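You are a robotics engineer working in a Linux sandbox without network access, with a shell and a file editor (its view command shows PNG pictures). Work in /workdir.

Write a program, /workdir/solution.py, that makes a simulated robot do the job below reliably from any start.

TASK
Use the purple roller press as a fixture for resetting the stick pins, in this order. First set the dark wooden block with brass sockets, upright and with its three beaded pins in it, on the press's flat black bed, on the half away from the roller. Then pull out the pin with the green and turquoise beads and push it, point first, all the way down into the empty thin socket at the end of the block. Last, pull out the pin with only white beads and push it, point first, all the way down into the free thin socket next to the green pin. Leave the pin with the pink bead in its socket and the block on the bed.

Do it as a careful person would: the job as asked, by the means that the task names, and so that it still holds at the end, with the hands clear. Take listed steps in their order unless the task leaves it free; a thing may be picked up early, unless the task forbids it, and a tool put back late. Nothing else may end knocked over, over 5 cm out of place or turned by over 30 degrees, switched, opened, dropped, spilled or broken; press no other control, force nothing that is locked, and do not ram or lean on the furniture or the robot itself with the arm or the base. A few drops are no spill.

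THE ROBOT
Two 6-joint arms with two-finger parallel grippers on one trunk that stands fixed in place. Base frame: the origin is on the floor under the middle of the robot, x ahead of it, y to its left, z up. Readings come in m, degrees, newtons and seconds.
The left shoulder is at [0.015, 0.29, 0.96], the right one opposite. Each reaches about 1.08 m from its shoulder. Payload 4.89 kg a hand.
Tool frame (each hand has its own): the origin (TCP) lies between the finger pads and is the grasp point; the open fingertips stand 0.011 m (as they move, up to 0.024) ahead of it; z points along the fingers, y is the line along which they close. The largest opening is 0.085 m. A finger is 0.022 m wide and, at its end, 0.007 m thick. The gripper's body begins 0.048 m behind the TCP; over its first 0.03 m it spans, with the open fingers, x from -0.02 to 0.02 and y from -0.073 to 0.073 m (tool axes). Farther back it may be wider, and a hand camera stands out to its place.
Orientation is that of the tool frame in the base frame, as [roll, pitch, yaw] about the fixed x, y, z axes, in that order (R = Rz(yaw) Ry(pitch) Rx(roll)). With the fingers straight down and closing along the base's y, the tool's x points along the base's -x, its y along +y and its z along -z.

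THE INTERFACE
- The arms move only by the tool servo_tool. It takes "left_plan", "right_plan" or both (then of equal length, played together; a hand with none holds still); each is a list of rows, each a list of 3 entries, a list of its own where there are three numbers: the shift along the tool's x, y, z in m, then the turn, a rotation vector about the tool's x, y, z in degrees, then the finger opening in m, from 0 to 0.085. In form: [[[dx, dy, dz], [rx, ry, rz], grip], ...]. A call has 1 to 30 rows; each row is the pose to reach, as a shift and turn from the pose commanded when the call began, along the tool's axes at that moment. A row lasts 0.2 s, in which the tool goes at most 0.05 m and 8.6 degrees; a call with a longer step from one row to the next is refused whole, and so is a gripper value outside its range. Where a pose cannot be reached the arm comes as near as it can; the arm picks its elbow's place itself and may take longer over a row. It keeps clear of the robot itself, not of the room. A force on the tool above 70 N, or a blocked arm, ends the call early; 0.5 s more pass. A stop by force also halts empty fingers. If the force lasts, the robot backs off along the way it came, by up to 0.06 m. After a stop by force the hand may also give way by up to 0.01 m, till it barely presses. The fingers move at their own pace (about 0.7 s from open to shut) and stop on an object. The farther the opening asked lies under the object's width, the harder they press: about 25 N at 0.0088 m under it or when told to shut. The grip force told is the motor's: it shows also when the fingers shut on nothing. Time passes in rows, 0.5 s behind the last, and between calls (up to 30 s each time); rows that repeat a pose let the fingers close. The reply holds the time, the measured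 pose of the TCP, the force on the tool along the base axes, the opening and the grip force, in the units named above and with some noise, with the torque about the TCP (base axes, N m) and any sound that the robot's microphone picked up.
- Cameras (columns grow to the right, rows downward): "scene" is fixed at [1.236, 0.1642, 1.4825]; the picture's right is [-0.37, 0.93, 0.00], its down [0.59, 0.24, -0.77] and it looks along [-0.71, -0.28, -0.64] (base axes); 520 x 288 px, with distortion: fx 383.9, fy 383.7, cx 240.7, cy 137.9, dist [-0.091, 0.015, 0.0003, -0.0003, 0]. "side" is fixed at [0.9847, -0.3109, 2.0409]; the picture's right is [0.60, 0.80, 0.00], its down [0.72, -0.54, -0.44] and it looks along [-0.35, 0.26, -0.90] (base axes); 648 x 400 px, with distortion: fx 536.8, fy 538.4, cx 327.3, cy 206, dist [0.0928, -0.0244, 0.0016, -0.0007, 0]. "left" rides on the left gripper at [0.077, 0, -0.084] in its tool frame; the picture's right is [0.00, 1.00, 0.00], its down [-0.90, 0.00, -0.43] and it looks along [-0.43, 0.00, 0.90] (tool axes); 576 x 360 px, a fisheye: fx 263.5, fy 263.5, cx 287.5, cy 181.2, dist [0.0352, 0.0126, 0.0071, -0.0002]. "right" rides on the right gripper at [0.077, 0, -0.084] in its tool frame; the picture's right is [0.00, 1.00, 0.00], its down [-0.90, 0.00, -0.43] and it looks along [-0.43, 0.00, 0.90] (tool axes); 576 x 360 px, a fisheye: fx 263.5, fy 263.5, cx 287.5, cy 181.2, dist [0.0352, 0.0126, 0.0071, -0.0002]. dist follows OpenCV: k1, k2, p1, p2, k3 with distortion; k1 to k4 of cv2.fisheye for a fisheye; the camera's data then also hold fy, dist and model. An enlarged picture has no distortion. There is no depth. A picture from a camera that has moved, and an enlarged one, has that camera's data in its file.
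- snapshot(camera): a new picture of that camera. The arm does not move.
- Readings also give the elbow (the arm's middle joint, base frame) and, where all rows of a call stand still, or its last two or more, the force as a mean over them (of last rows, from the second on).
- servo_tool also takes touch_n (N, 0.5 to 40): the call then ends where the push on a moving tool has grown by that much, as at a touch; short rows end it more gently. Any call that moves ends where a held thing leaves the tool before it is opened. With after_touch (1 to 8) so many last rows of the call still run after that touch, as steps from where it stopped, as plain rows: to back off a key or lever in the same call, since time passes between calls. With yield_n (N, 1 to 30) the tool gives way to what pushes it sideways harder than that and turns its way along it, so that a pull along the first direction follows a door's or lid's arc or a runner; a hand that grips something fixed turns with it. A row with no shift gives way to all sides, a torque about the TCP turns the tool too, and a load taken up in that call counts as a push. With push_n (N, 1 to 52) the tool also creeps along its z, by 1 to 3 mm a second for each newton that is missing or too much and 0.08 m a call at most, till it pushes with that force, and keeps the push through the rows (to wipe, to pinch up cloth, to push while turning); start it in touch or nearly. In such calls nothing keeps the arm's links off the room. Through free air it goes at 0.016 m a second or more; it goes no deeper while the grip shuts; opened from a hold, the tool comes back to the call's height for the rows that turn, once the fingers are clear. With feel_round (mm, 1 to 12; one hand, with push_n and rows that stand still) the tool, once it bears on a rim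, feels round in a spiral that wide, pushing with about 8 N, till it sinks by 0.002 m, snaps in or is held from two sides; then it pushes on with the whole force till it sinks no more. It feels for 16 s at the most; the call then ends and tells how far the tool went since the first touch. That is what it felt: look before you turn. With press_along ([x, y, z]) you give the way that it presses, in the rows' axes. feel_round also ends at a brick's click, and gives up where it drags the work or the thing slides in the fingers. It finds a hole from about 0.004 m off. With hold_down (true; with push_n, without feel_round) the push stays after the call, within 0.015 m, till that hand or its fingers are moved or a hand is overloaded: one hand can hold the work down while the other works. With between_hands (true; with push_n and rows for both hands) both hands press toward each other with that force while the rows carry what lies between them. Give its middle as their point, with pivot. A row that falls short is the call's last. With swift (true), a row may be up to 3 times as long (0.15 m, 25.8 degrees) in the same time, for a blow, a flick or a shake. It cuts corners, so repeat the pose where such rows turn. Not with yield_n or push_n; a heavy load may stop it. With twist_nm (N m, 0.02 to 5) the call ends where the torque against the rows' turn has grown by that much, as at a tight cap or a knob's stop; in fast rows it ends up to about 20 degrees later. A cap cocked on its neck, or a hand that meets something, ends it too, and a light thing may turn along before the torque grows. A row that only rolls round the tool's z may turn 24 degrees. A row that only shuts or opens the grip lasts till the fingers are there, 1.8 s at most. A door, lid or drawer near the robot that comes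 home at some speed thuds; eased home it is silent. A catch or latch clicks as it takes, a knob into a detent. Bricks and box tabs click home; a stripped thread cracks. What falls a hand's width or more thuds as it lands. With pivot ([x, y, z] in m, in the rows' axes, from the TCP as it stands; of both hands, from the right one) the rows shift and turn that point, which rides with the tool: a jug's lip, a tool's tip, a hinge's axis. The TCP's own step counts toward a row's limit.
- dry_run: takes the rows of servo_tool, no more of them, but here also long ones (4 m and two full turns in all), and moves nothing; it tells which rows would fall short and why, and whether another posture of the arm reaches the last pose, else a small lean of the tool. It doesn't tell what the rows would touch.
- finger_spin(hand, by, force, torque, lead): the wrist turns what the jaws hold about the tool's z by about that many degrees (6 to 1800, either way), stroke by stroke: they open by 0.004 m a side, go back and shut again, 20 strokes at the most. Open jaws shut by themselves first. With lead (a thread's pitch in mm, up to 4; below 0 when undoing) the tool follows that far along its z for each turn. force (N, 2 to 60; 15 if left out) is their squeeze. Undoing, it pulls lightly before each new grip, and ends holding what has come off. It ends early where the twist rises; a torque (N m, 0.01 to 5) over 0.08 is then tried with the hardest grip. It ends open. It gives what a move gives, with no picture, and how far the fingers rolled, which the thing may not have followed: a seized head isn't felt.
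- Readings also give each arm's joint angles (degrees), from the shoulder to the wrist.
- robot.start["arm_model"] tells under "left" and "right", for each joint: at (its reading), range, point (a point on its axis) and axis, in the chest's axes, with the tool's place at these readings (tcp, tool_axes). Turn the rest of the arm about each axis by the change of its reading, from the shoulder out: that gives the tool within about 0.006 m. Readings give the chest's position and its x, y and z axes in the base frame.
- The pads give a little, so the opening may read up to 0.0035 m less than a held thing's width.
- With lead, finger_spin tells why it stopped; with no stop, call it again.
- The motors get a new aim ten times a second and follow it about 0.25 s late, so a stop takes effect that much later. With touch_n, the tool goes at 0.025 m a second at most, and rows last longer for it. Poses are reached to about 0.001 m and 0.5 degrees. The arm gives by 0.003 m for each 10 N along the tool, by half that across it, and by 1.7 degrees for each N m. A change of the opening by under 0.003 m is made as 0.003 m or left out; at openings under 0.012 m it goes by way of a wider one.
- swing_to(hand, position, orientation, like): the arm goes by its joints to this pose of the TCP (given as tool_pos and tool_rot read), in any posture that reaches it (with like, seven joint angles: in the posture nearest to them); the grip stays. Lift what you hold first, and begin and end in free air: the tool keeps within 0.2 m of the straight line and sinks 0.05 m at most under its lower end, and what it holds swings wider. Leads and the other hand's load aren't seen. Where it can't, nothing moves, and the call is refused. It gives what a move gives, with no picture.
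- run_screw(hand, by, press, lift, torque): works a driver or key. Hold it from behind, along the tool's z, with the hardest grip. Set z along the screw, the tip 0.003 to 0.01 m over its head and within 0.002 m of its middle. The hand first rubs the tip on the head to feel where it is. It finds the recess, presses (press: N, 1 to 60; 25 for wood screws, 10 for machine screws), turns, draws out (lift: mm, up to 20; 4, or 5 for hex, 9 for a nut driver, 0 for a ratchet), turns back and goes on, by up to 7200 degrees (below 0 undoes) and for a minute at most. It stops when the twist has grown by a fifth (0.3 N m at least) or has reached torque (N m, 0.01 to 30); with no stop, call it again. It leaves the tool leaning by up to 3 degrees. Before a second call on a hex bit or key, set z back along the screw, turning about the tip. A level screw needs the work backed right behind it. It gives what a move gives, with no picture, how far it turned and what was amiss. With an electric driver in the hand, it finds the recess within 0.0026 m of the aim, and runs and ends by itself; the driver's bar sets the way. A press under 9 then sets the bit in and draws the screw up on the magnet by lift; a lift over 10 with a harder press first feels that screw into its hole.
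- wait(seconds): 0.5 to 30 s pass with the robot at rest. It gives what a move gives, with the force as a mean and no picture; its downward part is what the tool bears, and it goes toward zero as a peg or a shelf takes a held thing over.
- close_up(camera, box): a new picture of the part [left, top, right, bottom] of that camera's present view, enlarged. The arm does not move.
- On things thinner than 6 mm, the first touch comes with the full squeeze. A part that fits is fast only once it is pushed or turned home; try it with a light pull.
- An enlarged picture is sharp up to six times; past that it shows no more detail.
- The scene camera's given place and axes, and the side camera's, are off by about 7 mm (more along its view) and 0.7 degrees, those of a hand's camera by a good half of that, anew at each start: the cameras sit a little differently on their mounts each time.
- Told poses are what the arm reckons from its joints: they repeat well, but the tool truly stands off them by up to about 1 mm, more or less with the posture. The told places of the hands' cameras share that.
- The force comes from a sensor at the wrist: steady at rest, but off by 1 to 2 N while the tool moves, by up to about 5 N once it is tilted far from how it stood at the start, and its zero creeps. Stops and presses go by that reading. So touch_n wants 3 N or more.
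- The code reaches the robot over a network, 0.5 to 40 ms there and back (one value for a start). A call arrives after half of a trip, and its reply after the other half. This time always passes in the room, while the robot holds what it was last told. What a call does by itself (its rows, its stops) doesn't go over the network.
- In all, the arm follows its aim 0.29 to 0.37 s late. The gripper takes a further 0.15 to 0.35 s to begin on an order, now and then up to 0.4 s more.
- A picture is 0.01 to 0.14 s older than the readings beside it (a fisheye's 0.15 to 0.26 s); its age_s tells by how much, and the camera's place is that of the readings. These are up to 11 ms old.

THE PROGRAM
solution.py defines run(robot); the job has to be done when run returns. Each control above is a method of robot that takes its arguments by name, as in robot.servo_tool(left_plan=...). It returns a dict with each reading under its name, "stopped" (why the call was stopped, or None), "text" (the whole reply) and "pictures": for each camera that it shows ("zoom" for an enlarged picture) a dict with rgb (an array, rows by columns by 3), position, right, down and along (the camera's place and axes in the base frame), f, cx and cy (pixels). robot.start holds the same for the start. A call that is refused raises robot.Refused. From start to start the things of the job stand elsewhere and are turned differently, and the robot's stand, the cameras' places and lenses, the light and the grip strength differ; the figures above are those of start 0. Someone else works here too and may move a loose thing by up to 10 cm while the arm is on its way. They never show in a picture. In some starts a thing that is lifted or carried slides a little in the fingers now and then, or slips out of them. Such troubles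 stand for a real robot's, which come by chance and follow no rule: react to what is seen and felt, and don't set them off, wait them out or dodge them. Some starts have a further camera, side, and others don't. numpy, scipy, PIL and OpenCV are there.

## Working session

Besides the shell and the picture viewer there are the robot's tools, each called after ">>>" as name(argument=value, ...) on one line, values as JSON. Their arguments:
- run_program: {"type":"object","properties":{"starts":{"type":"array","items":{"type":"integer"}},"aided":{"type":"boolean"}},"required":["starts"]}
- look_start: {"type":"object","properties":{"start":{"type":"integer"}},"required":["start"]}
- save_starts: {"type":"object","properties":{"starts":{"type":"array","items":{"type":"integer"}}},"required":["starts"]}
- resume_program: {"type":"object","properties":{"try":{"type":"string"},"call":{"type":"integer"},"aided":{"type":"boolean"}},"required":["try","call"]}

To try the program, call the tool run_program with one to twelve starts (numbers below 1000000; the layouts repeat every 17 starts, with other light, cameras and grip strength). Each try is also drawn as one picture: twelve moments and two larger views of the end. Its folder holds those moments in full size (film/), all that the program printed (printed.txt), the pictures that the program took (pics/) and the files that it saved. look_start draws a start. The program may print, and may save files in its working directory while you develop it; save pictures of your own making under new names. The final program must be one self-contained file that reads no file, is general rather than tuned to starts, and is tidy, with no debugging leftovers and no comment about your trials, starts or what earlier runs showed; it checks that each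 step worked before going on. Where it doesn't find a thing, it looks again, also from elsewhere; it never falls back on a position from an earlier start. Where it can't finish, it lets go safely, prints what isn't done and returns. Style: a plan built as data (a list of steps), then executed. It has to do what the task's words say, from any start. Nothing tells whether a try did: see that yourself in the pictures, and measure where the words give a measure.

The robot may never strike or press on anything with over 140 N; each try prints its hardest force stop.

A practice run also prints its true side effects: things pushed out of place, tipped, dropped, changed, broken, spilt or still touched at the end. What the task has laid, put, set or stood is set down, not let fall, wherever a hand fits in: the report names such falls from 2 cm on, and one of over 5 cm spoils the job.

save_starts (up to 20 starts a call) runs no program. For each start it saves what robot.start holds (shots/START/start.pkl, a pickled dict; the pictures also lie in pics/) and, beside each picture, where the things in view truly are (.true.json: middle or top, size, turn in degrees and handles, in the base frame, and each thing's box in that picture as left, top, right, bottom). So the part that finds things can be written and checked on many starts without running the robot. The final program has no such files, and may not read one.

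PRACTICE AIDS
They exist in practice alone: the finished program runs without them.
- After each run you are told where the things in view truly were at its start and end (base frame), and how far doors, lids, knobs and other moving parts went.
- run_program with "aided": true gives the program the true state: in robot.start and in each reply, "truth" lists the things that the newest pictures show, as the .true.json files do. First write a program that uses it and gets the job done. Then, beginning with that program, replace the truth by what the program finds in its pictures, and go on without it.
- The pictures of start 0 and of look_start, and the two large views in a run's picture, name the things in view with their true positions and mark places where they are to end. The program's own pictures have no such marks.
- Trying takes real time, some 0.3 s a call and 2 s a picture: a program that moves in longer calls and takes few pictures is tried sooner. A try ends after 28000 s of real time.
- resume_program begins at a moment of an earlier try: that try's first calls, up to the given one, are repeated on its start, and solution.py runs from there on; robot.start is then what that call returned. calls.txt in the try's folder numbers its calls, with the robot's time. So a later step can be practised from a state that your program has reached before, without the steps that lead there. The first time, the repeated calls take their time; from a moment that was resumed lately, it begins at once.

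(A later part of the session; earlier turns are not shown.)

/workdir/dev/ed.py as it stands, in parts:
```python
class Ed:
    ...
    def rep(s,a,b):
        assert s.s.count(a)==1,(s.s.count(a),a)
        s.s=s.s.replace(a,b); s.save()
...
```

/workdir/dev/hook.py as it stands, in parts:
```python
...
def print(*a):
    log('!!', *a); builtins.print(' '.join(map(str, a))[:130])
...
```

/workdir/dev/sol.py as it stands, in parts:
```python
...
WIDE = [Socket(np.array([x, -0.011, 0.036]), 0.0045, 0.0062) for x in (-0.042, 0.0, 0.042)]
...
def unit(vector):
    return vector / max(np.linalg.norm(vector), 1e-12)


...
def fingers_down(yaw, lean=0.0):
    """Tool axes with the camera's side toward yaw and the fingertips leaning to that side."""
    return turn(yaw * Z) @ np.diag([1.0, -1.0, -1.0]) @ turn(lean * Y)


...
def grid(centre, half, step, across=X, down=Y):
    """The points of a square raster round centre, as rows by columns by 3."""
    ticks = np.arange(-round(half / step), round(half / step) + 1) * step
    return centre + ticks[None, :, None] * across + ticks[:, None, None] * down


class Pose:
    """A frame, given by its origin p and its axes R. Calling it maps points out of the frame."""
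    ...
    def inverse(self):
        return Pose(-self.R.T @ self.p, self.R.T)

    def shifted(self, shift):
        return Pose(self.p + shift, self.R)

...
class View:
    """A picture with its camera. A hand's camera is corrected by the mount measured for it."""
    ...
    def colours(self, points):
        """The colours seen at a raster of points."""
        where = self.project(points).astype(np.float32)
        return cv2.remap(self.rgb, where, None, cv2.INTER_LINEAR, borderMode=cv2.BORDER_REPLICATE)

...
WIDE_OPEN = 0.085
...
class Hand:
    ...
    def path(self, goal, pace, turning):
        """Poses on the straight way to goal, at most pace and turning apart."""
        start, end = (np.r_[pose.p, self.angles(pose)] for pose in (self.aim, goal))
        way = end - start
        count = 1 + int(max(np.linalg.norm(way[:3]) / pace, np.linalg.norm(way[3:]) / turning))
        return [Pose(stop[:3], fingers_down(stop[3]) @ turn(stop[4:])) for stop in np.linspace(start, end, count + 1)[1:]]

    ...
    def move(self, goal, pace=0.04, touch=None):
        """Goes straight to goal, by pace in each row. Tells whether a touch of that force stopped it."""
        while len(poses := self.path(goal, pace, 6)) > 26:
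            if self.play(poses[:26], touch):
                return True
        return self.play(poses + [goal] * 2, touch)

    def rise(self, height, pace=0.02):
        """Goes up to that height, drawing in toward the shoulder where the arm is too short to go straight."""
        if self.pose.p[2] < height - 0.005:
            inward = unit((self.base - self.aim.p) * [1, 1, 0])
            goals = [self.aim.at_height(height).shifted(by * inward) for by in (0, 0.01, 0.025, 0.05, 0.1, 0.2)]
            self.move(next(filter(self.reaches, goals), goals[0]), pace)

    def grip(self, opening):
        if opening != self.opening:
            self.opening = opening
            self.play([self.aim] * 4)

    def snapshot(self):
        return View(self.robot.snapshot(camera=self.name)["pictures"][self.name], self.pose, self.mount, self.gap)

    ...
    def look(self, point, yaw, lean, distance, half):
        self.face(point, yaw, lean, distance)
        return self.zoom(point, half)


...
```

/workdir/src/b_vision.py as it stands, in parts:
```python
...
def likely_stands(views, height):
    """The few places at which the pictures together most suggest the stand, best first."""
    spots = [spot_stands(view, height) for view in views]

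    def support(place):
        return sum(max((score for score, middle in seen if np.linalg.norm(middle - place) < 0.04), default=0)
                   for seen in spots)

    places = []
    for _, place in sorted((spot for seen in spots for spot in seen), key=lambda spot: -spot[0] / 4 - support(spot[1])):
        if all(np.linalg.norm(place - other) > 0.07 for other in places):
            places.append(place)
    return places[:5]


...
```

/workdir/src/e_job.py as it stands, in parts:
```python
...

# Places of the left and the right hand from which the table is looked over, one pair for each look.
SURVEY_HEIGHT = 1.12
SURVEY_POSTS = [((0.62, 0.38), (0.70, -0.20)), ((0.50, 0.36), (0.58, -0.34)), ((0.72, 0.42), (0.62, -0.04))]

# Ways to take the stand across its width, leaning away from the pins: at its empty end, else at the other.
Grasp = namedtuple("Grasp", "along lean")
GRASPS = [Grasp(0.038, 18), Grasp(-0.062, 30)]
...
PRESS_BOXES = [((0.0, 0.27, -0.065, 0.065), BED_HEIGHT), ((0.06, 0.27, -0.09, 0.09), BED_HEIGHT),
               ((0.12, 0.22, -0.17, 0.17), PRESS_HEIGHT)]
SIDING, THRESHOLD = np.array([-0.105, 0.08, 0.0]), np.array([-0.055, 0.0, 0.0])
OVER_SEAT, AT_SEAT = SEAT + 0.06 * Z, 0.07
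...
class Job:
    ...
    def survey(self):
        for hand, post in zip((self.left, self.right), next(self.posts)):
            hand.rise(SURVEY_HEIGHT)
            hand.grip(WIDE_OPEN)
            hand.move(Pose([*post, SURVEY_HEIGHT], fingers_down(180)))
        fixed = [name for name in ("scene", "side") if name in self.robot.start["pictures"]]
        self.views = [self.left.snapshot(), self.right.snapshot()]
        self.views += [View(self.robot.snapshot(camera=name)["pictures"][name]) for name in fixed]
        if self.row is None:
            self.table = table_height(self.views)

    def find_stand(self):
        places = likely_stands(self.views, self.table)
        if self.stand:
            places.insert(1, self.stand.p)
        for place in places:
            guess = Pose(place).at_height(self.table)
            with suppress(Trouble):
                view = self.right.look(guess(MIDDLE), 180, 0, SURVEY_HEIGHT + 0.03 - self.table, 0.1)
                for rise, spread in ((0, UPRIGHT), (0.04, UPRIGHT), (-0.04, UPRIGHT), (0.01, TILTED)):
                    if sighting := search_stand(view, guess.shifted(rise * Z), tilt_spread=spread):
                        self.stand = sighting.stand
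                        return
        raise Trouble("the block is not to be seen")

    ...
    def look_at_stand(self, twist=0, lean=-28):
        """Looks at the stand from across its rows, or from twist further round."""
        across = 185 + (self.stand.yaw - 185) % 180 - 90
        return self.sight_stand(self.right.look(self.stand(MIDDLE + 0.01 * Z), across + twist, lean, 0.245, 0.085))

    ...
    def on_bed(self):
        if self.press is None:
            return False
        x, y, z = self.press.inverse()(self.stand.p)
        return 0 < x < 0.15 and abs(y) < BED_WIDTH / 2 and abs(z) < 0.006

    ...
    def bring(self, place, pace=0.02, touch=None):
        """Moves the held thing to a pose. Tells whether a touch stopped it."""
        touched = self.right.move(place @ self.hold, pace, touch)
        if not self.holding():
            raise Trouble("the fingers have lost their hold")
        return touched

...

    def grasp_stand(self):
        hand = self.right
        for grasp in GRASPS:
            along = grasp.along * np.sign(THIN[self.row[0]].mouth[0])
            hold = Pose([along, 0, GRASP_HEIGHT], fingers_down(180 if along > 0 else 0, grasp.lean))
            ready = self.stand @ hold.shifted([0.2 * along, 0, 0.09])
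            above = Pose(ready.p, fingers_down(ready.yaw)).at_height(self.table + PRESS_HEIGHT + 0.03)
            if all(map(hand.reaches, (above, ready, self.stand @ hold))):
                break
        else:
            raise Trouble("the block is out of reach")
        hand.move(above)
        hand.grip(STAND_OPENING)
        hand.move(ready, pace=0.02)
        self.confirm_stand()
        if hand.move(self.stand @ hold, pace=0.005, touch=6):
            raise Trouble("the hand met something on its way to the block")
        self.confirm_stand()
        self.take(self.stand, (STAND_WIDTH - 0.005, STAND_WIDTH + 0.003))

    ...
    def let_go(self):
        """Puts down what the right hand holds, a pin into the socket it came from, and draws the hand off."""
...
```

```bash
cd /workdir; python3 - <<'EOF'
import pickle, json, glob, numpy as np
for s in range(117,137):
    st=pickle.load(open(f'shots/{s}/start.pkl','rb'))
    f=glob.glob(f'shots/{s}/pics/*scene*.true.json') or glob.glob(f'shots/{s}/**/*.true.json',recursive=True)
    t=json.load(open(f[0]))
    t=t if isinstance(t,list) else t.get('things',t)
    d={x['name']:x for x in t}
    print(s,s%17,st['left_tool_pos'],st['right_tool_pos'],d.get('stick pin stand',{}).get('centre'),d.get('stick pin stand',{}).get('yaw'),d.get('roller press',{}).get('centre'),d.get('roller press',{}).get('yaw'))
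EOF
grep -h " l \[" runs/010_start*/log.txt | cut -c1-100
```

```text
117 15 [0.6487, 0.2271, 1.053] [0.5743, -0.2476, 1.0366] [0.665, -0.101, 0.78] -29.0 [0.732, 0.272, 0.843] -45.0
118 16 [0.5601, 0.0247, 1.0656] [0.5581, -0.414, 1.0733] [0.803, -0.255, 0.78] 108.0 [0.767, 0.237, 0.843] -45.0
119 0 [0.5374, 0.1588, 1.0191] [0.5599, -0.3391, 1.0228] [0.691, -0.097, 0.78] 170.0 [0.696, 0.237, 0.843] -45.0
120 1 [0.5554, 0.0778, 1.0344] [0.5604, -0.4711, 1.0462] [0.782, -0.319, 0.78] -151.0 [0.732, 0.202, 0.843] -45.0
121 2 [0.6019, 0.1184, 1.014] [0.5708, -0.357, 1.0151] [0.918, -0.253, 0.78] 137.0 [0.732, 0.202, 0.843] -45.0
122 3 [0.5357, 0.1658, 1.044] [0.6144, -0.4068, 1.0718] [0.767, -0.121, 0.78] -110.0 [0.732, 0.202, 0.843] -45.0
123 4 [0.5373, 0.1605, 1.0678] [0.6358, -0.3465, 1.0346] [0.709, -0.172, 0.78] 76.0 [0.696, 0.167, 0.843] -45.0
124 5 [0.5532, 0.0896, 1.0531] [0.5741, -0.523, 1.0618] [0.811, -0.255, 0.78] -21.0 [0.767, 0.167, 0.843] -45.0
125 6 [0.5532, 0.0904, 1.0814] [0.4728, -0.3846, 1.0883] [0.879, -0.258, 0.78] 100.0 [0.767, 0.167, 0.843] -45.0
126 7 [0.7089, 0.3593, 1.0071] [0.6283, -0.204, 1.1026] [0.695, 0.004, 0.78] -122.0 [0.732, 0.273, 0.843] -45.0
127 8 [0.5447, 0.1321, 1.0117] [0.5286, -0.325, 1.0015] [0.736, -0.214, 0.78] 95.0 [0.732, 0.131, 0.843] -45.0
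128 9 [0.631, 0.1235, 1.0265] [0.6533, -0.2815, 1.0263] [0.674, -0.152, 0.78] 145.0 [0.661, 0.202, 0.843] -45.0
129 10 [0.5844, 0.1668, 1.0726] [0.5035, -0.4038, 1.1015] [0.837, -0.187, 0.78] 152.0 [0.732, 0.202, 0.843] -45.0
130 11 [0.555, 0.0724, 1.0446] [0.6198, -0.4732, 1.0846] [0.825, -0.28, 0.78] -34.0 [0.767, 0.167, 0.843] -45.0
131 12 [0.6197, 0.1397, 1.0763] [0.5258, -0.3084, 1.0751] [0.753, -0.194, 0.78] -55.0 [0.767, 0.167, 0.843] -45.0
132 13 [0.534, 0.1703, 1.0942] [0.5333, -0.3513, 1.0145] [0.777, -0.139, 0.78] 146.0 [0.732, 0.273, 0.843] -45.0
133 14 [0.6424, 0.0861, 1.016] [0.6278, -0.5051, 1.0584] [0.752, -0.249, 0.78] 106.0 [0.767, 0.167, 0.843] -45.0
134 15 [0.6209, 0.1493, 1.0708] [0.6025, -0.245, 1.0712] [0.665, -0.101, 0.78] -29.0 [0.732, 0.272, 0.843] -45.0
135 16 [0.5455, 0.1294, 1.0049] [0.5009, -0.3168, 1.0139] [0.803, -0.255, 0.78] 108.0 [0.767, 0.237, 0.843] -45.0
136 0 [0.5491, 0.1124, 1.038] [0.6399, -0.4172, 1.0268] [0.691, -0.097, 0.78] 170.0 [0.696, 0.237, 0.843] -45.0
  #2 1.9 l [0.5505, 0.1014, 1.1202] [180.0, -0.1, -180.0] F [-0.8, -0.2, -0.5] gap 0.0852 
  #3 4.5 l [0.6197, 0.3801, 1.1204] [180.0, -0.1, -180.0] F [-0.2, -0.2, 0.0] gap 0.0852 
  #27 43.2 l [0.6355, 0.2333, 1.0965] [179.6, 33.1, 104.2] F [1.2, -1.0, 0.4] gap 0.0852 
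  #119 166.8 l [0.6357, 0.2332, 1.1205] [179.6, 33.1, 104.2] F [1.1, -1.5, -0.1] gap 0.0852 
  #2 1.6 l [0.5394, 0.1513, 1.1198] [180.0, 0.0, -179.9] F [-0.1, 0.0, -0.5] gap 0.0851 
  #3 4.1 l [0.62, 0.3803, 1.1201] [180.0, 0.0, -179.9] F [-0.1, -0.5, 0.0] gap 0.0851 
  #27 41.9 l [0.6322, 0.2325, 1.0974] [179.8, 33.0, 105.6] F [0.9, -0.1, 0.6] gap 0.0851 
  #119 171.1 l [0.632, 0.2326, 1.1199] [179.8, 33.0, 105.6] F [1.1, -0.4, 0.2] gap 0.0851 
  #2 2.3 l [0.5483, 0.1132, 1.1198] [179.9, -0.1, 179.9] F [0.2, -0.2, -0.6] gap 0.0851 
  #3 4.8 l [0.6195, 0.3802, 1.1196] [-180.0, -0.1, 179.9] F [0.6, -0.7, -0.3] gap 0.0851 
  #27 43.3 l [0.5957, 0.3366, 1.0957] [-179.9, 33.0, 106.3] F [0.2, -2.1, 0.0] gap 0.0851 
  #120 177.2 l [0.5956, 0.3366, 1.1202] [-179.9, 33.0, 106.3] F [0.3, -1.6, -0.9] gap 0.0851 
  #2 2.4 l [0.6428, 0.0734, 1.1198] [-180.0, 0.1, -180.0] F [-0.6, -0.3, -0.2] gap 0.0853 
  #3 5.0 l [0.6199, 0.3801, 1.1203] [-180.0, 0.0, -180.0] F [0.1, -0.4, -0.1] gap 0.0853 
  #27 42.9 l [0.6331, 0.2319, 1.0958] [179.8, 33.0, 104.8] F [0.2, 0.1, -0.5] gap 0.0853 
  #116 171.4 l [0.6331, 0.232, 1.1197] [179.8, 33.0, 104.8] F [0.2, -0.2, -1.2] gap 0.0853 
  #2 1.5 l [0.6083, 0.1597, 1.1203] [-180.0, 0.1, 179.9] F [0.0, -0.3, -0.6] gap 0.0851 
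  #3 3.7 l [0.6197, 0.3798, 1.1198] [-180.0, 0.1, 179.9] F [0.2, -0.4, 0.4] gap 0.0851 
  #27 41.6 l [0.5972, 0.3387, 1.0967] [180.0, 32.8, 105.5] F [0.3, 1.1, 0.3] gap 0.0851 
  #119 164.4 l [0.5973, 0.3388, 1.12] [180.0, 32.8, 105.5] F [-0.1, 0.8, -0.1] gap 0.0851 
  #2 2.1 l [0.5545, 0.0776, 1.1199] [180.0, 0.3, -179.8] F [-0.3, 0.0, -0.4] gap 0.0853 
  #3 4.8 l [0.6204, 0.3803, 1.1196] [-179.9, -0.1, -179.8] F [-0.2, -0.3, -0.3] gap 0.0853 
  #27 42.1 l [0.6337, 0.3031, 1.0964] [-179.9, 33.2, 105.1] F [0.2, 0.6, -0.6] gap 0.0853 
  #119 173.0 l [0.6342, 0.3028, 1.1202] [-179.9, 33.2, 105.1] F [0.1, 0.4, -0.7] gap 0.0853 
  #2 1.3 l [0.4741, 0.0163, 1.1201] [-180.0, 0.0, -179.9] F [0.3, -0.3, 0.0] gap 0.0852 
  #3 4.4 l [0.6207, 0.3798, 1.1198] [-180.0, -0.1, -179.9] F [-0.1, 0.2, -0.2] gap 0.0852 
  #28 43.8 l [0.5978, 0.2686, 1.0957] [179.9, 33.1, 105.5] F [2.3, 0.0, 0.5] gap 0.0852 
  #121 178.0 l [0.5977, 0.2688, 1.1196] [179.9, 33.1, 105.5] F [1.7, 0.2, -0.1] gap 0.0852 
  #2 1.6 l [0.5593, 0.0317, 1.1196] [-180.0, 0.0, -179.8] F [0.4, 0.1, -0.1] gap 0.0851 
  #3 4.5 l [0.6204, 0.3799, 1.1204] [-180.0, 0.0, -179.8] F [0.1, 0.1, 0.1] gap 0.0851 
  #27 43.9 l [0.6342, 0.2343, 1.0962] [179.9, 33.2, 104.8] F [0.5, -0.8, 0.6] gap 0.0851 
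  #119 171.2 l [0.634, 0.2341, 1.1204] [179.9, 33.2, 104.9] F [0.4, -1.0, -0.1] gap 0.0851 
```

```bash
cd /workdir; grep -v "^     head\|^     shaft" runs/011_start6/log.txt | cut -c1-260 | sed -n 45,125p; ls runs/011_start6 runs/011_start6/film
```

```text
  #34 50.3 r [0.8721, -0.2131, 0.8745] [179.9, -18.0, -80.2] F [0.0, -0.2, 0.1] gap 0.0701 
  #35 close_up {'camera': 'right', 'box': [188, 44, 396, 252]}
     fit_stand S[0, 1, 2, 3, 4, 5, 6] P[ 0.8797 -0.2581  0.7604] y99.8 t0.1 0.2s
  #36 55.4 r [0.8737, -0.22, 0.7845] [179.9, -18.0, -80.2] F [0.1, -0.4, -0.2] gap 0.0701 
  #37 close_up {'camera': 'right', 'box': [118, 0, 478, 360]}
     fit_stand S[0, 1, 2, 3, 4, 5, 6] P[ 0.8795 -0.2584  0.7607] y99.8 t0.1 0.1s
  #38 57.4 r [0.8736, -0.22, 0.7846] [179.9, -18.0, -80.3] F [0.2, -0.6, -0.3] gap 0.0521 
     T [('stick ', [0.88, -0.258, 0.78], 99.0, 0), ('beaded', [0.862, -0.246, 0.812], 99.0, 4), ('beaded', [0.871, -0.305, 0.812], 99.0, 4), ('beaded', [0.867, -0.275, 0.812], 99.0, 3)]
== STAGED carry the block to the press
  #39 59.2 r [0.8734, -0.22, 0.8544] [179.9, -17.9, -80.3] F [-0.2, -0.6, -1.9] gap 0.0521 
     T [('stick ', [0.88, -0.258, 0.85], 99.0, 0), ('beaded', [0.861, -0.246, 0.882], 99.0, 4), ('beaded', [0.871, -0.305, 0.882], 99.0, 4), ('beaded', [0.866, -0.276, 0.882], 99.0, 3)]
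  #40 63.5 r [0.622, -0.0463, 0.8533] [-180.0, -18.2, -80.3] F [0.3, -0.6, -1.3] gap 0.0521 
     T [('stick ', [0.628, -0.084, 0.849], 99.0, 0), ('beaded', [0.61, -0.071, 0.881], 99.0, 4), ('beaded', [0.619, -0.131, 0.881], 99.0, 4), ('beaded', [0.615, -0.102, 0.881], 99.0, 3), ('roller', [0.767, 0.167, 0.843], -45.0, 0)]
  #41 69.6 r [0.6549, -0.1126, 0.8536] [179.9, -17.8, 135.2] F [0.6, 0.3, -1.1] gap 0.0521 
     T [('stick ', [0.627, -0.085, 0.846], -45.0, 4), ('beaded', [0.646, -0.082, 0.879], -45.0, 7), ('beaded', [0.603, -0.04, 0.875], -45.0, 9), ('beaded', [0.624, -0.061, 0.877], -45.0, 9), ('roller', [0.767, 0.167, 0.843], -45.0, 0)]
  #42 71.8 r [0.6435, -0.0094, 0.8543] [179.9, -17.8, 135.2] F [0.7, -0.3, -0.9] gap 0.0521 
     T [('stick ', [0.615, 0.019, 0.843], -45.0, 9), ('beaded', [0.631, 0.024, 0.877], -45.0, 13), ('beaded', [0.589, 0.065, 0.868], -48.0, 13), ('beaded', [0.61, 0.045, 0.873], -45.0, 13), ('roller', [0.767, 0.167, 0.843], -45.0, 0)]
  #43 73.7 r [0.6436, -0.0094, 0.8542] [179.9, -17.8, 135.2] F [0.7, -0.4, 0.3] gap 0.0703 
     T [('stick ', [0.623, 0.006, 0.78], -47.0, 0), ('beaded', [0.641, 0.005, 0.812], -80.0, 5), ('beaded', [0.601, 0.048, 0.812], -30.0, 5), ('beaded', [0.621, 0.025, 0.812], -88.0, 5), ('roller', [0.767, 0.167, 0.843], -45.0, 0)]
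!! Could not carry the block to the press: staged drop
  #45 75.8 r [0.6438, -0.0095, 0.9039] [179.9, -17.8, 135.2] F [0.2, 0.3, -0.5] gap 0.0703 
  #47 77.8 r [0.6439, -0.0096, 0.9866] [179.9, -17.8, 135.2] F [0.7, -0.3, 0.3] gap 0.0703 
== survey ()
  #49 79.3 l [0.6334, 0.2316, 1.1203] [179.9, 32.8, 105.2] F [0.1, 0.5, -0.1] gap 0.0852 
  #50 83.2 l [0.5001, 0.36, 1.1199] [179.9, 0.0, 179.8] F [0.5, -1.5, -0.6] gap 0.0852 
  #52 85.6 r [0.6435, -0.0098, 1.1199] [179.9, -17.8, 135.2] F [0.4, -0.5, 0.0] gap 0.0703 
  #53 87.7 r [0.6435, -0.0098, 1.1199] [179.9, -17.8, 135.2] F [0.3, -0.4, 0.2] gap 0.0852 
  #54 90.6 r [0.5801, -0.3403, 1.1201] [-179.9, 0.1, 179.9] F [0.0, -0.1, -0.2] gap 0.0852 
     T [('stick ', [0.623, 0.006, 0.78], -47.0, 0), ('beaded', [0.641, 0.005, 0.812], -80.0, 5), ('beaded', [0.601, 0.048, 0.812], -30.0, 5), ('roller', [0.767, 0.167, 0.843], -45.0, 0)]
  #55 snapshot {'camera': 'left'}
  #56 snapshot {'camera': 'right'}
  #57 snapshot {'camera': 'scene'}
  #58 snapshot {'camera': 'side'}
== find_stand ()
     likely_stands ([0.7485 0.2194 0.7746], [0.6156 0.0083 0.7746], [ 0.9556 -0.3692  0.7746], [0.5942 0.3906 0.7746], [ 0.4198 -0.3835  0.7746]) 2.3s
  #59 dry right hand would fall short: row 5, 6 (row 5: joint 3 at its end (1 is at the shoulder); short by 0.014 m and 0.0 degrees; no clear posture reaches the last pos
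  #60 dry right hand would fall short: row 6 (row 6: joint 3 at its end (1 is at the shoulder); short by 0.011 m and 0.0 degrees; no clear posture reaches the last pose f
  #62 96.6 r [0.6723, 0.1679, 1.0777] [169.1, 11.3, 178.7] F [-0.5, 0.5, -0.2] gap 0.0852 
     T [('stick ', [0.623, 0.006, 0.78], -47.0, 0), ('beaded', [0.641, 0.005, 0.812], -80.0, 5), ('beaded', [0.601, 0.048, 0.812], -30.0, 5), ('roller', [0.767, 0.167, 0.843], -45.0, 0), ('beaded', [0.621, 0.025, 0.812], -88.0, 5)]
  #63 close_up {'camera': 'right', 'box': [222, 63, 354, 195]}
     fit_stand None 0.1s
     fit_stand None 0.1s
  #65 100.1 r [0.5991, 0.0211, 1.0924] [179.9, -0.2, 179.9] F [0.1, 0.1, -0.2] gap 0.0852 
     T [('stick ', [0.623, 0.006, 0.78], -47.0, 0), ('beaded', [0.641, 0.005, 0.812], -80.0, 5), ('beaded', [0.601, 0.048, 0.812], -30.0, 5), ('beaded', [0.621, 0.025, 0.812], -88.0, 5), ('roller', [0.767, 0.167, 0.843], -45.0, 0)]
  #66 close_up {'camera': 'right', 'box': [221, 63, 353, 195]}
     fit_stand S[1, 2, 3, 4, 5, 6] P[0.6234 0.0058 0.7603] y-46.8 t0.1 0.1s
== measure_stand ()
  #68 103.4 r [0.5849, -0.0302, 0.953] [179.7, 28.1, -136.8] F [-0.2, 1.3, 0.6] gap 0.0852 
  #69 close_up {'camera': 'right', 'box': [199, 39, 373, 213]}
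     fit_stand S[0, 1, 2, 3, 4, 5, 6] P[0.6232 0.0062 0.7606] y-46.8 t0.1 0.1s
     tell_pins (white, pink, green, None) 0.1s
== find_press ()
  #71 111.1 r [0.6778, 0.095, 1.0486] [179.9, 0.0, -131.9] F [0.1, -0.5, -0.6] gap 0.0852 
  #72 close_up {'camera': 'right', 'box': [169, 9, 405, 245]}
     fit_press P[0.6446 0.0464 0.8126] y45.3 t0.0 1.1s
== post_observer ()
  #74 116.0 l [0.6335, 0.2324, 1.0967] [179.9, 33.1, 105.3] F [-0.9, -0.3, 0.8] gap 0.0852 
  #75 close_up {'camera': 'left', 'box': [157, 0, 417, 260]}
     fit_press P[0.651  0.0485 0.8126] y45.8 t0.0 1.2s
== grasp_stand ()
  #79 121.5 r [0.6545, -0.0269, 0.9564] [-179.9, 0.0, 133.3] F [-0.2, -0.1, 0.0] gap 0.0852 
  #80 123.3 r [0.6545, -0.0269, 0.9564] [-179.9, 0.0, 133.3] F [-0.3, 0.0, 0.0] gap 0.0703 
  #81 125.4 r [0.6553, -0.0272, 0.8752] [179.7, -17.9, 133.3] F [0.6, 0.0, 0.6] gap 0.0703 
  #82 close_up {'camera': 'right', 'box': [188, 43, 394, 249]}
     fit_stand S[0, 3, 4, 5, 6] P[0.6232 0.006  0.7603] y-46.9 t0.0 0.2s
  #83 128.8 r [0.6517, -0.024, 0.8231] [179.5, -17.9, 133.4] F [-0.2, -0.4, 2.3] gap 0.0703 stopped in row 14 (right hand): the force on the tool changed by as much as was asked; the
!! Could not grasp the block: the hand met something on its way to the block
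  #85 131.1 r [0.6515, -0.024, 0.8729] [179.7, -17.9, 133.3] F [0.5, 0.0, 0.1] gap 0.0703 
  #87 133.4 r [0.6529, -0.0235, 0.9862] [-180.0, -18.0, 133.2] F [0.0, 0.1, 0.0] gap 0.0703 
== survey ()
  #89 134.9 l [0.6333, 0.2323, 1.1201] [179.9, 33.1, 105.4] F [-0.6, 0.5, 0.1] gap 0.0852 
  #90 138.7 l [0.72, 0.4206, 1.1207] [-179.9, 0.1, 180.0] F [0.7, -1.1, -0.6] gap 0.0852 
  #92 141.2 r [0.6534, -0.0235, 1.1202] [-180.0, -18.0, 133.2] F [0.2, 0.0, 0.0] gap 0.0703 
  #93 143.1 r [0.6534, -0.0235, 1.1201] [-180.0, -18.0, 133.2] F [0.0, 0.1, -0.1] gap 0.0852 
  #94 145.9 r [0.6206, -0.0394, 1.1202] [-179.9, -0.2, 179.6] F [0.2, 0.5, -0.5] gap 0.0852 
  #95 snapshot {'camera': 'left'}
  #96 snapshot {'camera': 'right'}
  #97 snapshot {'camera': 'scene'}
  #98 snapshot {'camera': 'side'}
== find_stand ()
     likely_stands ([0.4509 0.2512 0.7746], [0.5922 0.3842 0.7746], [0.7485 0.2194 0.7746], [0.5343 0.2556 0.7746], [0.615  0.012  0.7746]) 2.6s
runs/011_start6:
calls.txt
film
film.png
log.txt
pics
printed.txt
shots.pkl
solution.py

runs/011_start6/film:
00_0s.png
01_21s.png
02_64s.png
03_91s.png
04_109s.png
05_139s.png
06_195s.png
07_239s.png
08_289s.png
09_344s.png
10_461s.png
11_509s.png
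```

```bash
cd /workdir; for f in $(grep -l "left the\|lost their\|leaves the\|slipped" runs/*/log.txt runs/*/printed.txt 2>/dev/null | grep log.txt); do echo "== $f"; grep -v "^     head\|^     shaft\|close_up\|fit_\|^     T" $f | grep -B7 "^!! Could not carry\|^!! Could not set" | cut -c1-170 | head -30; done
```

```text
== runs/008_start0/log.txt
  #35 60.9 r [0.6524, -0.0885, 0.784] [179.7, -18.3, -10.2] F [0.3, 0.4, 0.3] gap 0.0521 
== carry_stand ()
  #37 63.7 r [0.6523, -0.089, 0.8291] [179.7, -18.2, -10.2] F [-0.5, 0.3, -1.6] gap 0.0521 
  #39 66.0 r [0.6796, 0.0071, 0.829] [179.7, -18.1, -9.8] F [-0.3, 0.5, -1.0] gap 0.0521 
  #41 72.2 r [0.7281, -0.0168, 0.8291] [179.6, -18.4, -164.9] F [-0.6, 0.0, -1.2] gap 0.0521 
  #42 75.3 r [0.7464, -0.0256, 0.8287] [-179.8, -18.3, 135.3] F [-0.9, -0.1, -0.5] gap 0.0521 
  #44 77.0 r [0.7464, -0.0265, 0.8545] [-179.7, -18.1, 135.3] F [-0.1, -0.6, -0.1] gap 0.0372 stopped in row 4 (right hand): the held thing left the tool; the commanded p
!! Could not carry the block to the press: stopped in row 4 (right hand): the held thing left the tool; the commanded pose is now the measured one
--
  #73 127.2 r [0.7704, -0.0735, 0.9567] [-179.7, -18.4, 130.7] F [-0.2, -0.4, 0.8] gap 0.0699 
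  #74 129.1 r [0.7702, -0.074, 0.8796] [-179.9, -17.9, 130.8] F [-0.1, -0.7, 0.4] gap 0.0699 
  #76 134.5 r [0.7494, -0.0508, 0.784] [-180.0, -18.2, 130.4] F [-0.1, -0.3, 1.2] gap 0.0699 
  #78 136.8 r [0.7493, -0.0509, 0.7842] [179.9, -18.2, 130.4] F [0.0, 0.0, 1.0] gap 0.0521 
== carry_stand ()
  #80 139.6 r [0.7492, -0.0508, 0.8293] [-180.0, -18.2, 130.4] F [0.2, -0.7, -0.8] gap 0.0521 
  #82 141.2 r [0.7438, -0.0269, 0.8301] [-179.8, -17.9, 130.4] F [0.4, -0.9, 0.5] gap 0.0414 stopped in row 4 (right hand): the held thing left the tool; the commanded po
!! Could not carry the block to the press: stopped in row 4 (right hand): the held thing left the tool; the commanded pose is now the measured one
== runs/009_start212/log.txt
  #29 44.0 r [0.7307, -0.1446, 0.956] [179.9, -17.7, -84.8] F [-1.1, 0.3, 1.8] gap 0.0852 
  #30 46.1 r [0.7307, -0.1444, 0.956] [179.8, -18.1, -84.8] F [-0.9, 0.6, 1.5] gap 0.0703 
  #31 48.0 r [0.7304, -0.1444, 0.8787] [179.7, -18.1, -84.7] F [-1.1, -0.6, 1.8] gap 0.0701 
  #33 53.2 r [0.7333, -0.1752, 0.7839] [-179.8, -18.3, -84.9] F [-1.2, -0.3, 2.3] gap 0.0701 
  #35 55.3 r [0.7332, -0.1752, 0.784] [-179.7, -18.3, -84.9] F [-1.3, -0.4, 2.1] gap 0.052 
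== carry_stand ()
  #37 57.5 r [0.7329, -0.1752, 0.8288] [-179.7, -17.8, -84.9] F [-1.0, -0.1, 1.8] gap 0.0244 stopped in row 5 (right hand): the held thing left the tool; the commanded po
!! Could not carry the block to the press: stopped in row 5 (right hand): the held thing left the tool; the commanded pose is now the measured one
== runs/011_start5/log.txt
  #32 47.0 r [0.8532, -0.2716, 0.9559] [-179.9, 0.0, 158.8] F [0.8, 0.7, -0.1] gap 0.0853 
  #33 48.8 r [0.8532, -0.2715, 0.9558] [-179.9, 0.0, 158.8] F [0.5, 0.6, -0.1] gap 0.07 
  #34 50.9 r [0.8534, -0.272, 0.8738] [179.8, -18.1, 158.9] F [-0.8, 0.6, 1.6] gap 0.0704 
  #36 55.9 r [0.8459, -0.2687, 0.7833] [179.8, -18.1, 158.9] F [-0.6, 1.3, 1.3] gap 0.07 
  #38 58.1 r [0.846, -0.2679, 0.7837] [179.9, -18.1, 158.9] F [-1.1, 0.7, 1.9] gap 0.0519 
== carry_stand ()
  #40 60.8 r [0.8461, -0.2679, 0.828] [179.9, -18.1, 158.9] F [-0.4, 0.8, 1.3] gap 0.0368 stopped in row 5 (right hand): the held thing left the tool; the commanded pose 
!! Could not carry the block to the press: stopped in row 5 (right hand): the held thing left the tool; the commanded pose is now the measured one
```

View /workdir/runs/011_start4/film.png

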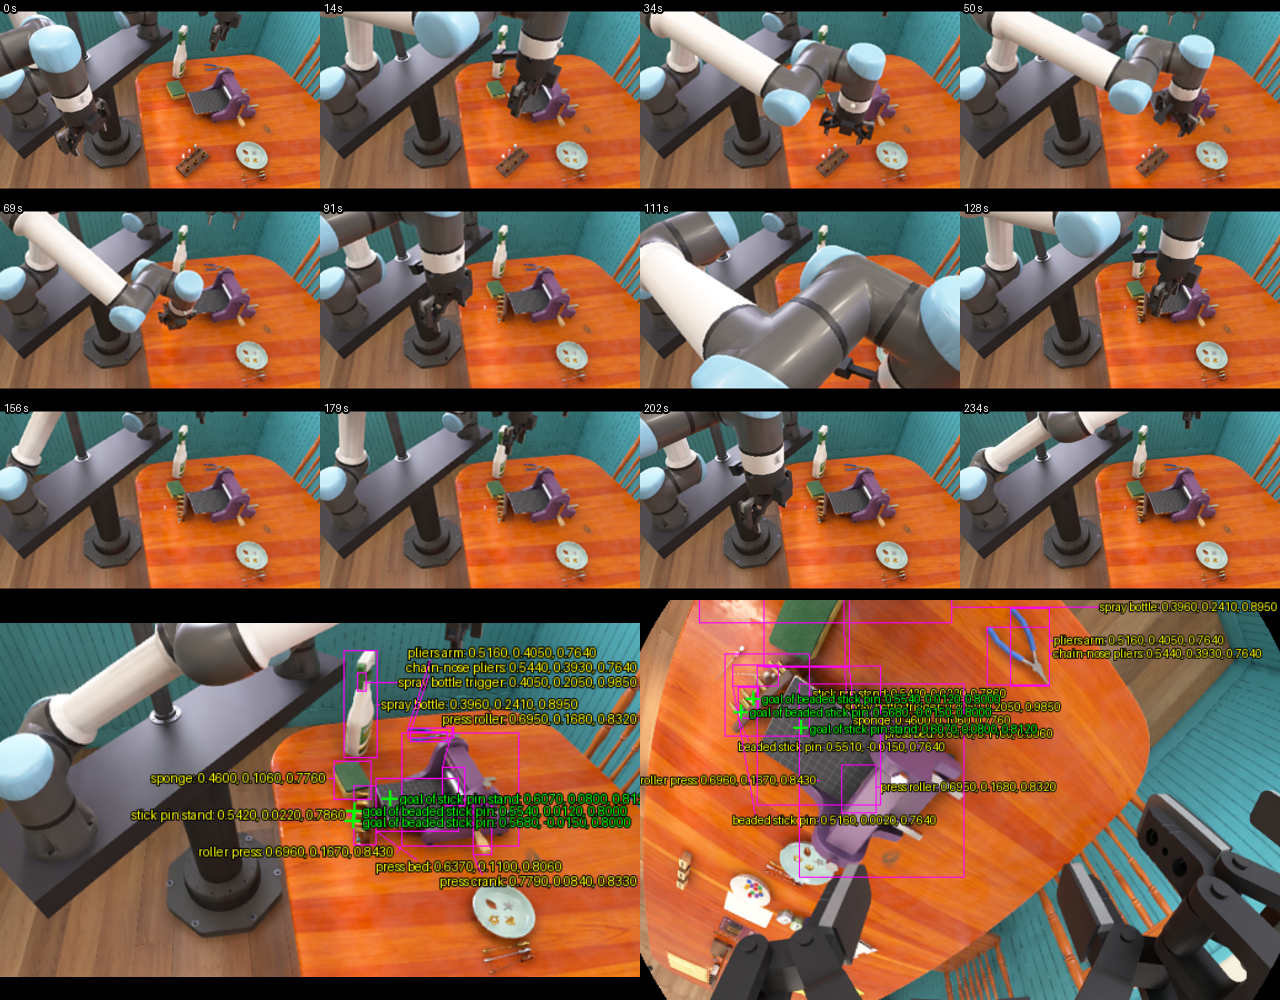

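```bash
cd /workdir; python3 - <<'EOF'
import pickle, json, glob, numpy as np, cv2, sys
sys.path.insert(0,'dev')
from sol import *
tall={}
for s in range(117,134):
    for f in glob.glob(f'shots/{s}/**/*.true.json',recursive=True):
        t=json.load(open(f)); t=t if isinstance(t,list) else t.get('things',t)
        for x in t:
            if 'centre' in x and 'size' in x and x['centre'][2]+x['size'][2]/2>0.93: tall.setdefault(x['name'],set()).add((s%17,tuple(x['centre']),tuple(x['size'])))
for k,v in tall.items():
    print(k); 
    for e in sorted(v): print('   ',e)
ims=[]
for s in range(117,137):
    st=pickle.load(open(f'shots/{s}/start.pkl','rb'))
    if 'side' in st['pictures'] and len(ims)<4:
        v=View(st['pictures']['side']); ims.append(v.colours(grid(np.array([0.5,0.3,0.0]),1.5,0.008,-Y,-X)))
cv2.imwrite('dev/floor.jpg',np.hstack(ims)[...,::-1])
EOF
```

```text
spray bottle
    (0, (0.396, 0.311, 0.895), (0.111, 0.058, 0.27))
    (1, (0.431, 0.276, 0.895), (0.111, 0.058, 0.27))
    (2, (0.431, 0.276, 0.895), (0.111, 0.058, 0.27))
    (3, (0.431, 0.276, 0.895), (0.111, 0.058, 0.27))
    (4, (0.396, 0.241, 0.895), (0.111, 0.058, 0.27))
    (5, (0.467, 0.241, 0.895), (0.111, 0.058, 0.27))
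    (6, (0.467, 0.241, 0.895), (0.111, 0.058, 0.27))
    (7, (0.431, 0.347, 0.895), (0.111, 0.058, 0.27))
    (8, (0.431, 0.205, 0.895), (0.111, 0.058, 0.27))
    (10, (0.431, 0.276, 0.895), (0.111, 0.058, 0.27))
    (11, (0.467, 0.241, 0.895), (0.111, 0.058, 0.27))
    (12, (0.467, 0.241, 0.895), (0.111, 0.058, 0.27))
    (13, (0.431, 0.347, 0.895), (0.111, 0.058, 0.27))
    (14, (0.467, 0.241, 0.895), (0.111, 0.058, 0.27))
    (15, (0.431, 0.346, 0.895), (0.111, 0.058, 0.27))
    (16, (0.467, 0.311, 0.895), (0.111, 0.058, 0.27))[ WARN:0@0.391] global loadsave.cpp:1063 imwrite_ Unsupported depth image for selected encoder is fallbacked to CV_8U.
```

View /workdir/dev/floor.jpg

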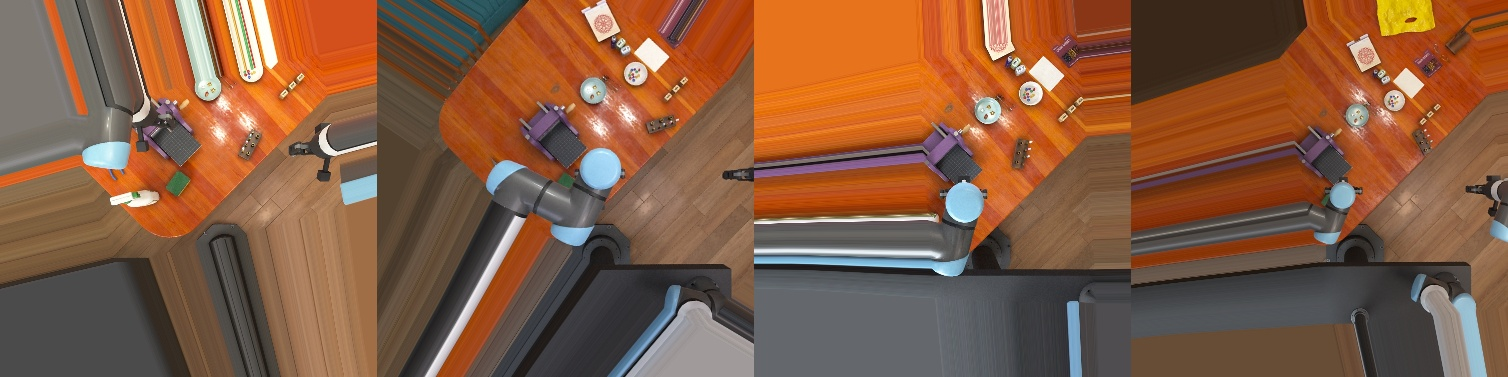

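```bash
cd /workdir/dev; python3 - <<'EOF'
from ed import Ed
e=Ed('e_job.py')
e.rep('''# Places of the left and the right hand from which the table is looked over, one pair for each look.
SURVEY_HEIGHT = 1.12
SURVEY_POSTS = [((0.62, 0.38), (0.70, -0.20)), ((0.50, 0.36), (0.58, -0.34)), ((0.72, 0.42), (0.62, -0.04))]
''','''# Places of the left and the right hand from which the table is looked over, one pair for each look.
# While the right hand searches, the left one waits at PARK, and they stay ELBOW_ROOM apart.
SURVEY_HEIGHT = 1.12
SURVEY_POSTS = [((0.62, 0.38), (0.70, -0.20)), ((0.50, 0.36), (0.58, -0.34)), ((0.72, 0.42), (0.62, -0.04))]
PARK, ELBOW_ROOM = (0.58, 0.56), 0.28
''')
e.rep('''        for hand, post in zip((self.left, self.right), next(self.posts)):
            hand.rise(SURVEY_HEIGHT)
            hand.grip(WIDE_OPEN)
            hand.move(Pose([*post, SURVEY_HEIGHT], fingers_down(180)))
        fixed = [name for name in ("scene", "side") if name in self.robot.start["pictures"]]
        self.views = [self.left.snapshot(), self.right.snapshot()]
        self.views +=''','''        def station(hand, post):
            hand.rise(SURVEY_HEIGHT)
            hand.grip(WIDE_OPEN)
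            hand.move(Pose([*post, SURVEY_HEIGHT], fingers_down(180)))

        left_post, right_post = next(self.posts)
        station(self.left, PARK)
        station(self.right, right_post)
        station(self.left, left_post)
        self.views = [self.left.snapshot(), self.right.snapshot()]
        station(self.left, PARK)
        fixed = [name for name in ("scene", "side") if name in self.robot.start["pictures"]]
        self.views +=''')
e.rep('''        places = likely_stands(self.views, self.table)
        if self.stand:
            places.insert(1, self.stand.p)
        for place in places:
''','''        places = [self.stand.p] if self.stand else []
        places += [place for place in likely_stands(self.views, self.table) if place[1] < PARK[1] - ELBOW_ROOM]
        for place in places[:6]:
''')
e.rep('np.array([-0.055, 0.0, 0.0])','np.array([-0.07, 0.0, 0.0])')
e.rep('''    def grasp_stand(self):
''','''    def off_press(self, point):
        """The shortest level way from the press to a point."""
        point = self.press.inverse()(point)[:2]
        ways = [point - np.clip(point, box[::2], box[1::2]) for box, _ in PRESS_BOXES]
        return self.press.R[:, :2] @ min(ways, key=np.linalg.norm)

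    def stands_free(self):
        """Whether there is room for a finger between the stand and the press."""
        return self.on_bed() or all(np.linalg.norm(self.off_press(self.stand(x * X))) > FINGER_ROOM for x in (-0.04, 0.04))

    def free_stand(self):
        """Draws the stand away from the press by its middle wide socket."""
        mouth = WIDE[1].mouth + 0.006 * Z
        self.take_stand([Grasp(Pose(mouth, fingers_down(90 * way, 15 * way)), 2 * WIDE[1].outer) for way in (1, -1)])
        goal = self.stand.shifted(0.05 * unit(self.off_press(self.stand.p)))
        self.bring(self.stand.shifted(0.004 * Z), pace=0.002)
        self.bring(goal.shifted(0.004 * Z), pace=0.004, touch=8)
        self.let_go()
        self.look_at_stand()

    def grasp_stand(self):
''')
e=Ed('b_vision.py')
e.rep('''    """The few places at which the pictures together most suggest the stand, best first."""''','''    """The places at which the pictures together suggest the stand, best first."""''')
e.rep('return places[:5]','return places')
EOF
cat ed.py
```

```text
class Ed:
    def __init__(s,p): s.p='/workdir/src/'+p; s.s=open(s.p).read()
    def rep(s,a,b):
        assert s.s.count(a)==1,(s.s.count(a),a)
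        s.s=s.s.replace(a,b); s.save()
    def between(s,a,b,new):
        assert s.s.count(a)==1,(s.s.count(a),a)
        i=s.s.index(a); j=s.s.index(b,i+1); s.s=s.s[:i]+new+s.s[j:]; s.save()
    def save(s): open(s.p,'w').write(s.s)
```

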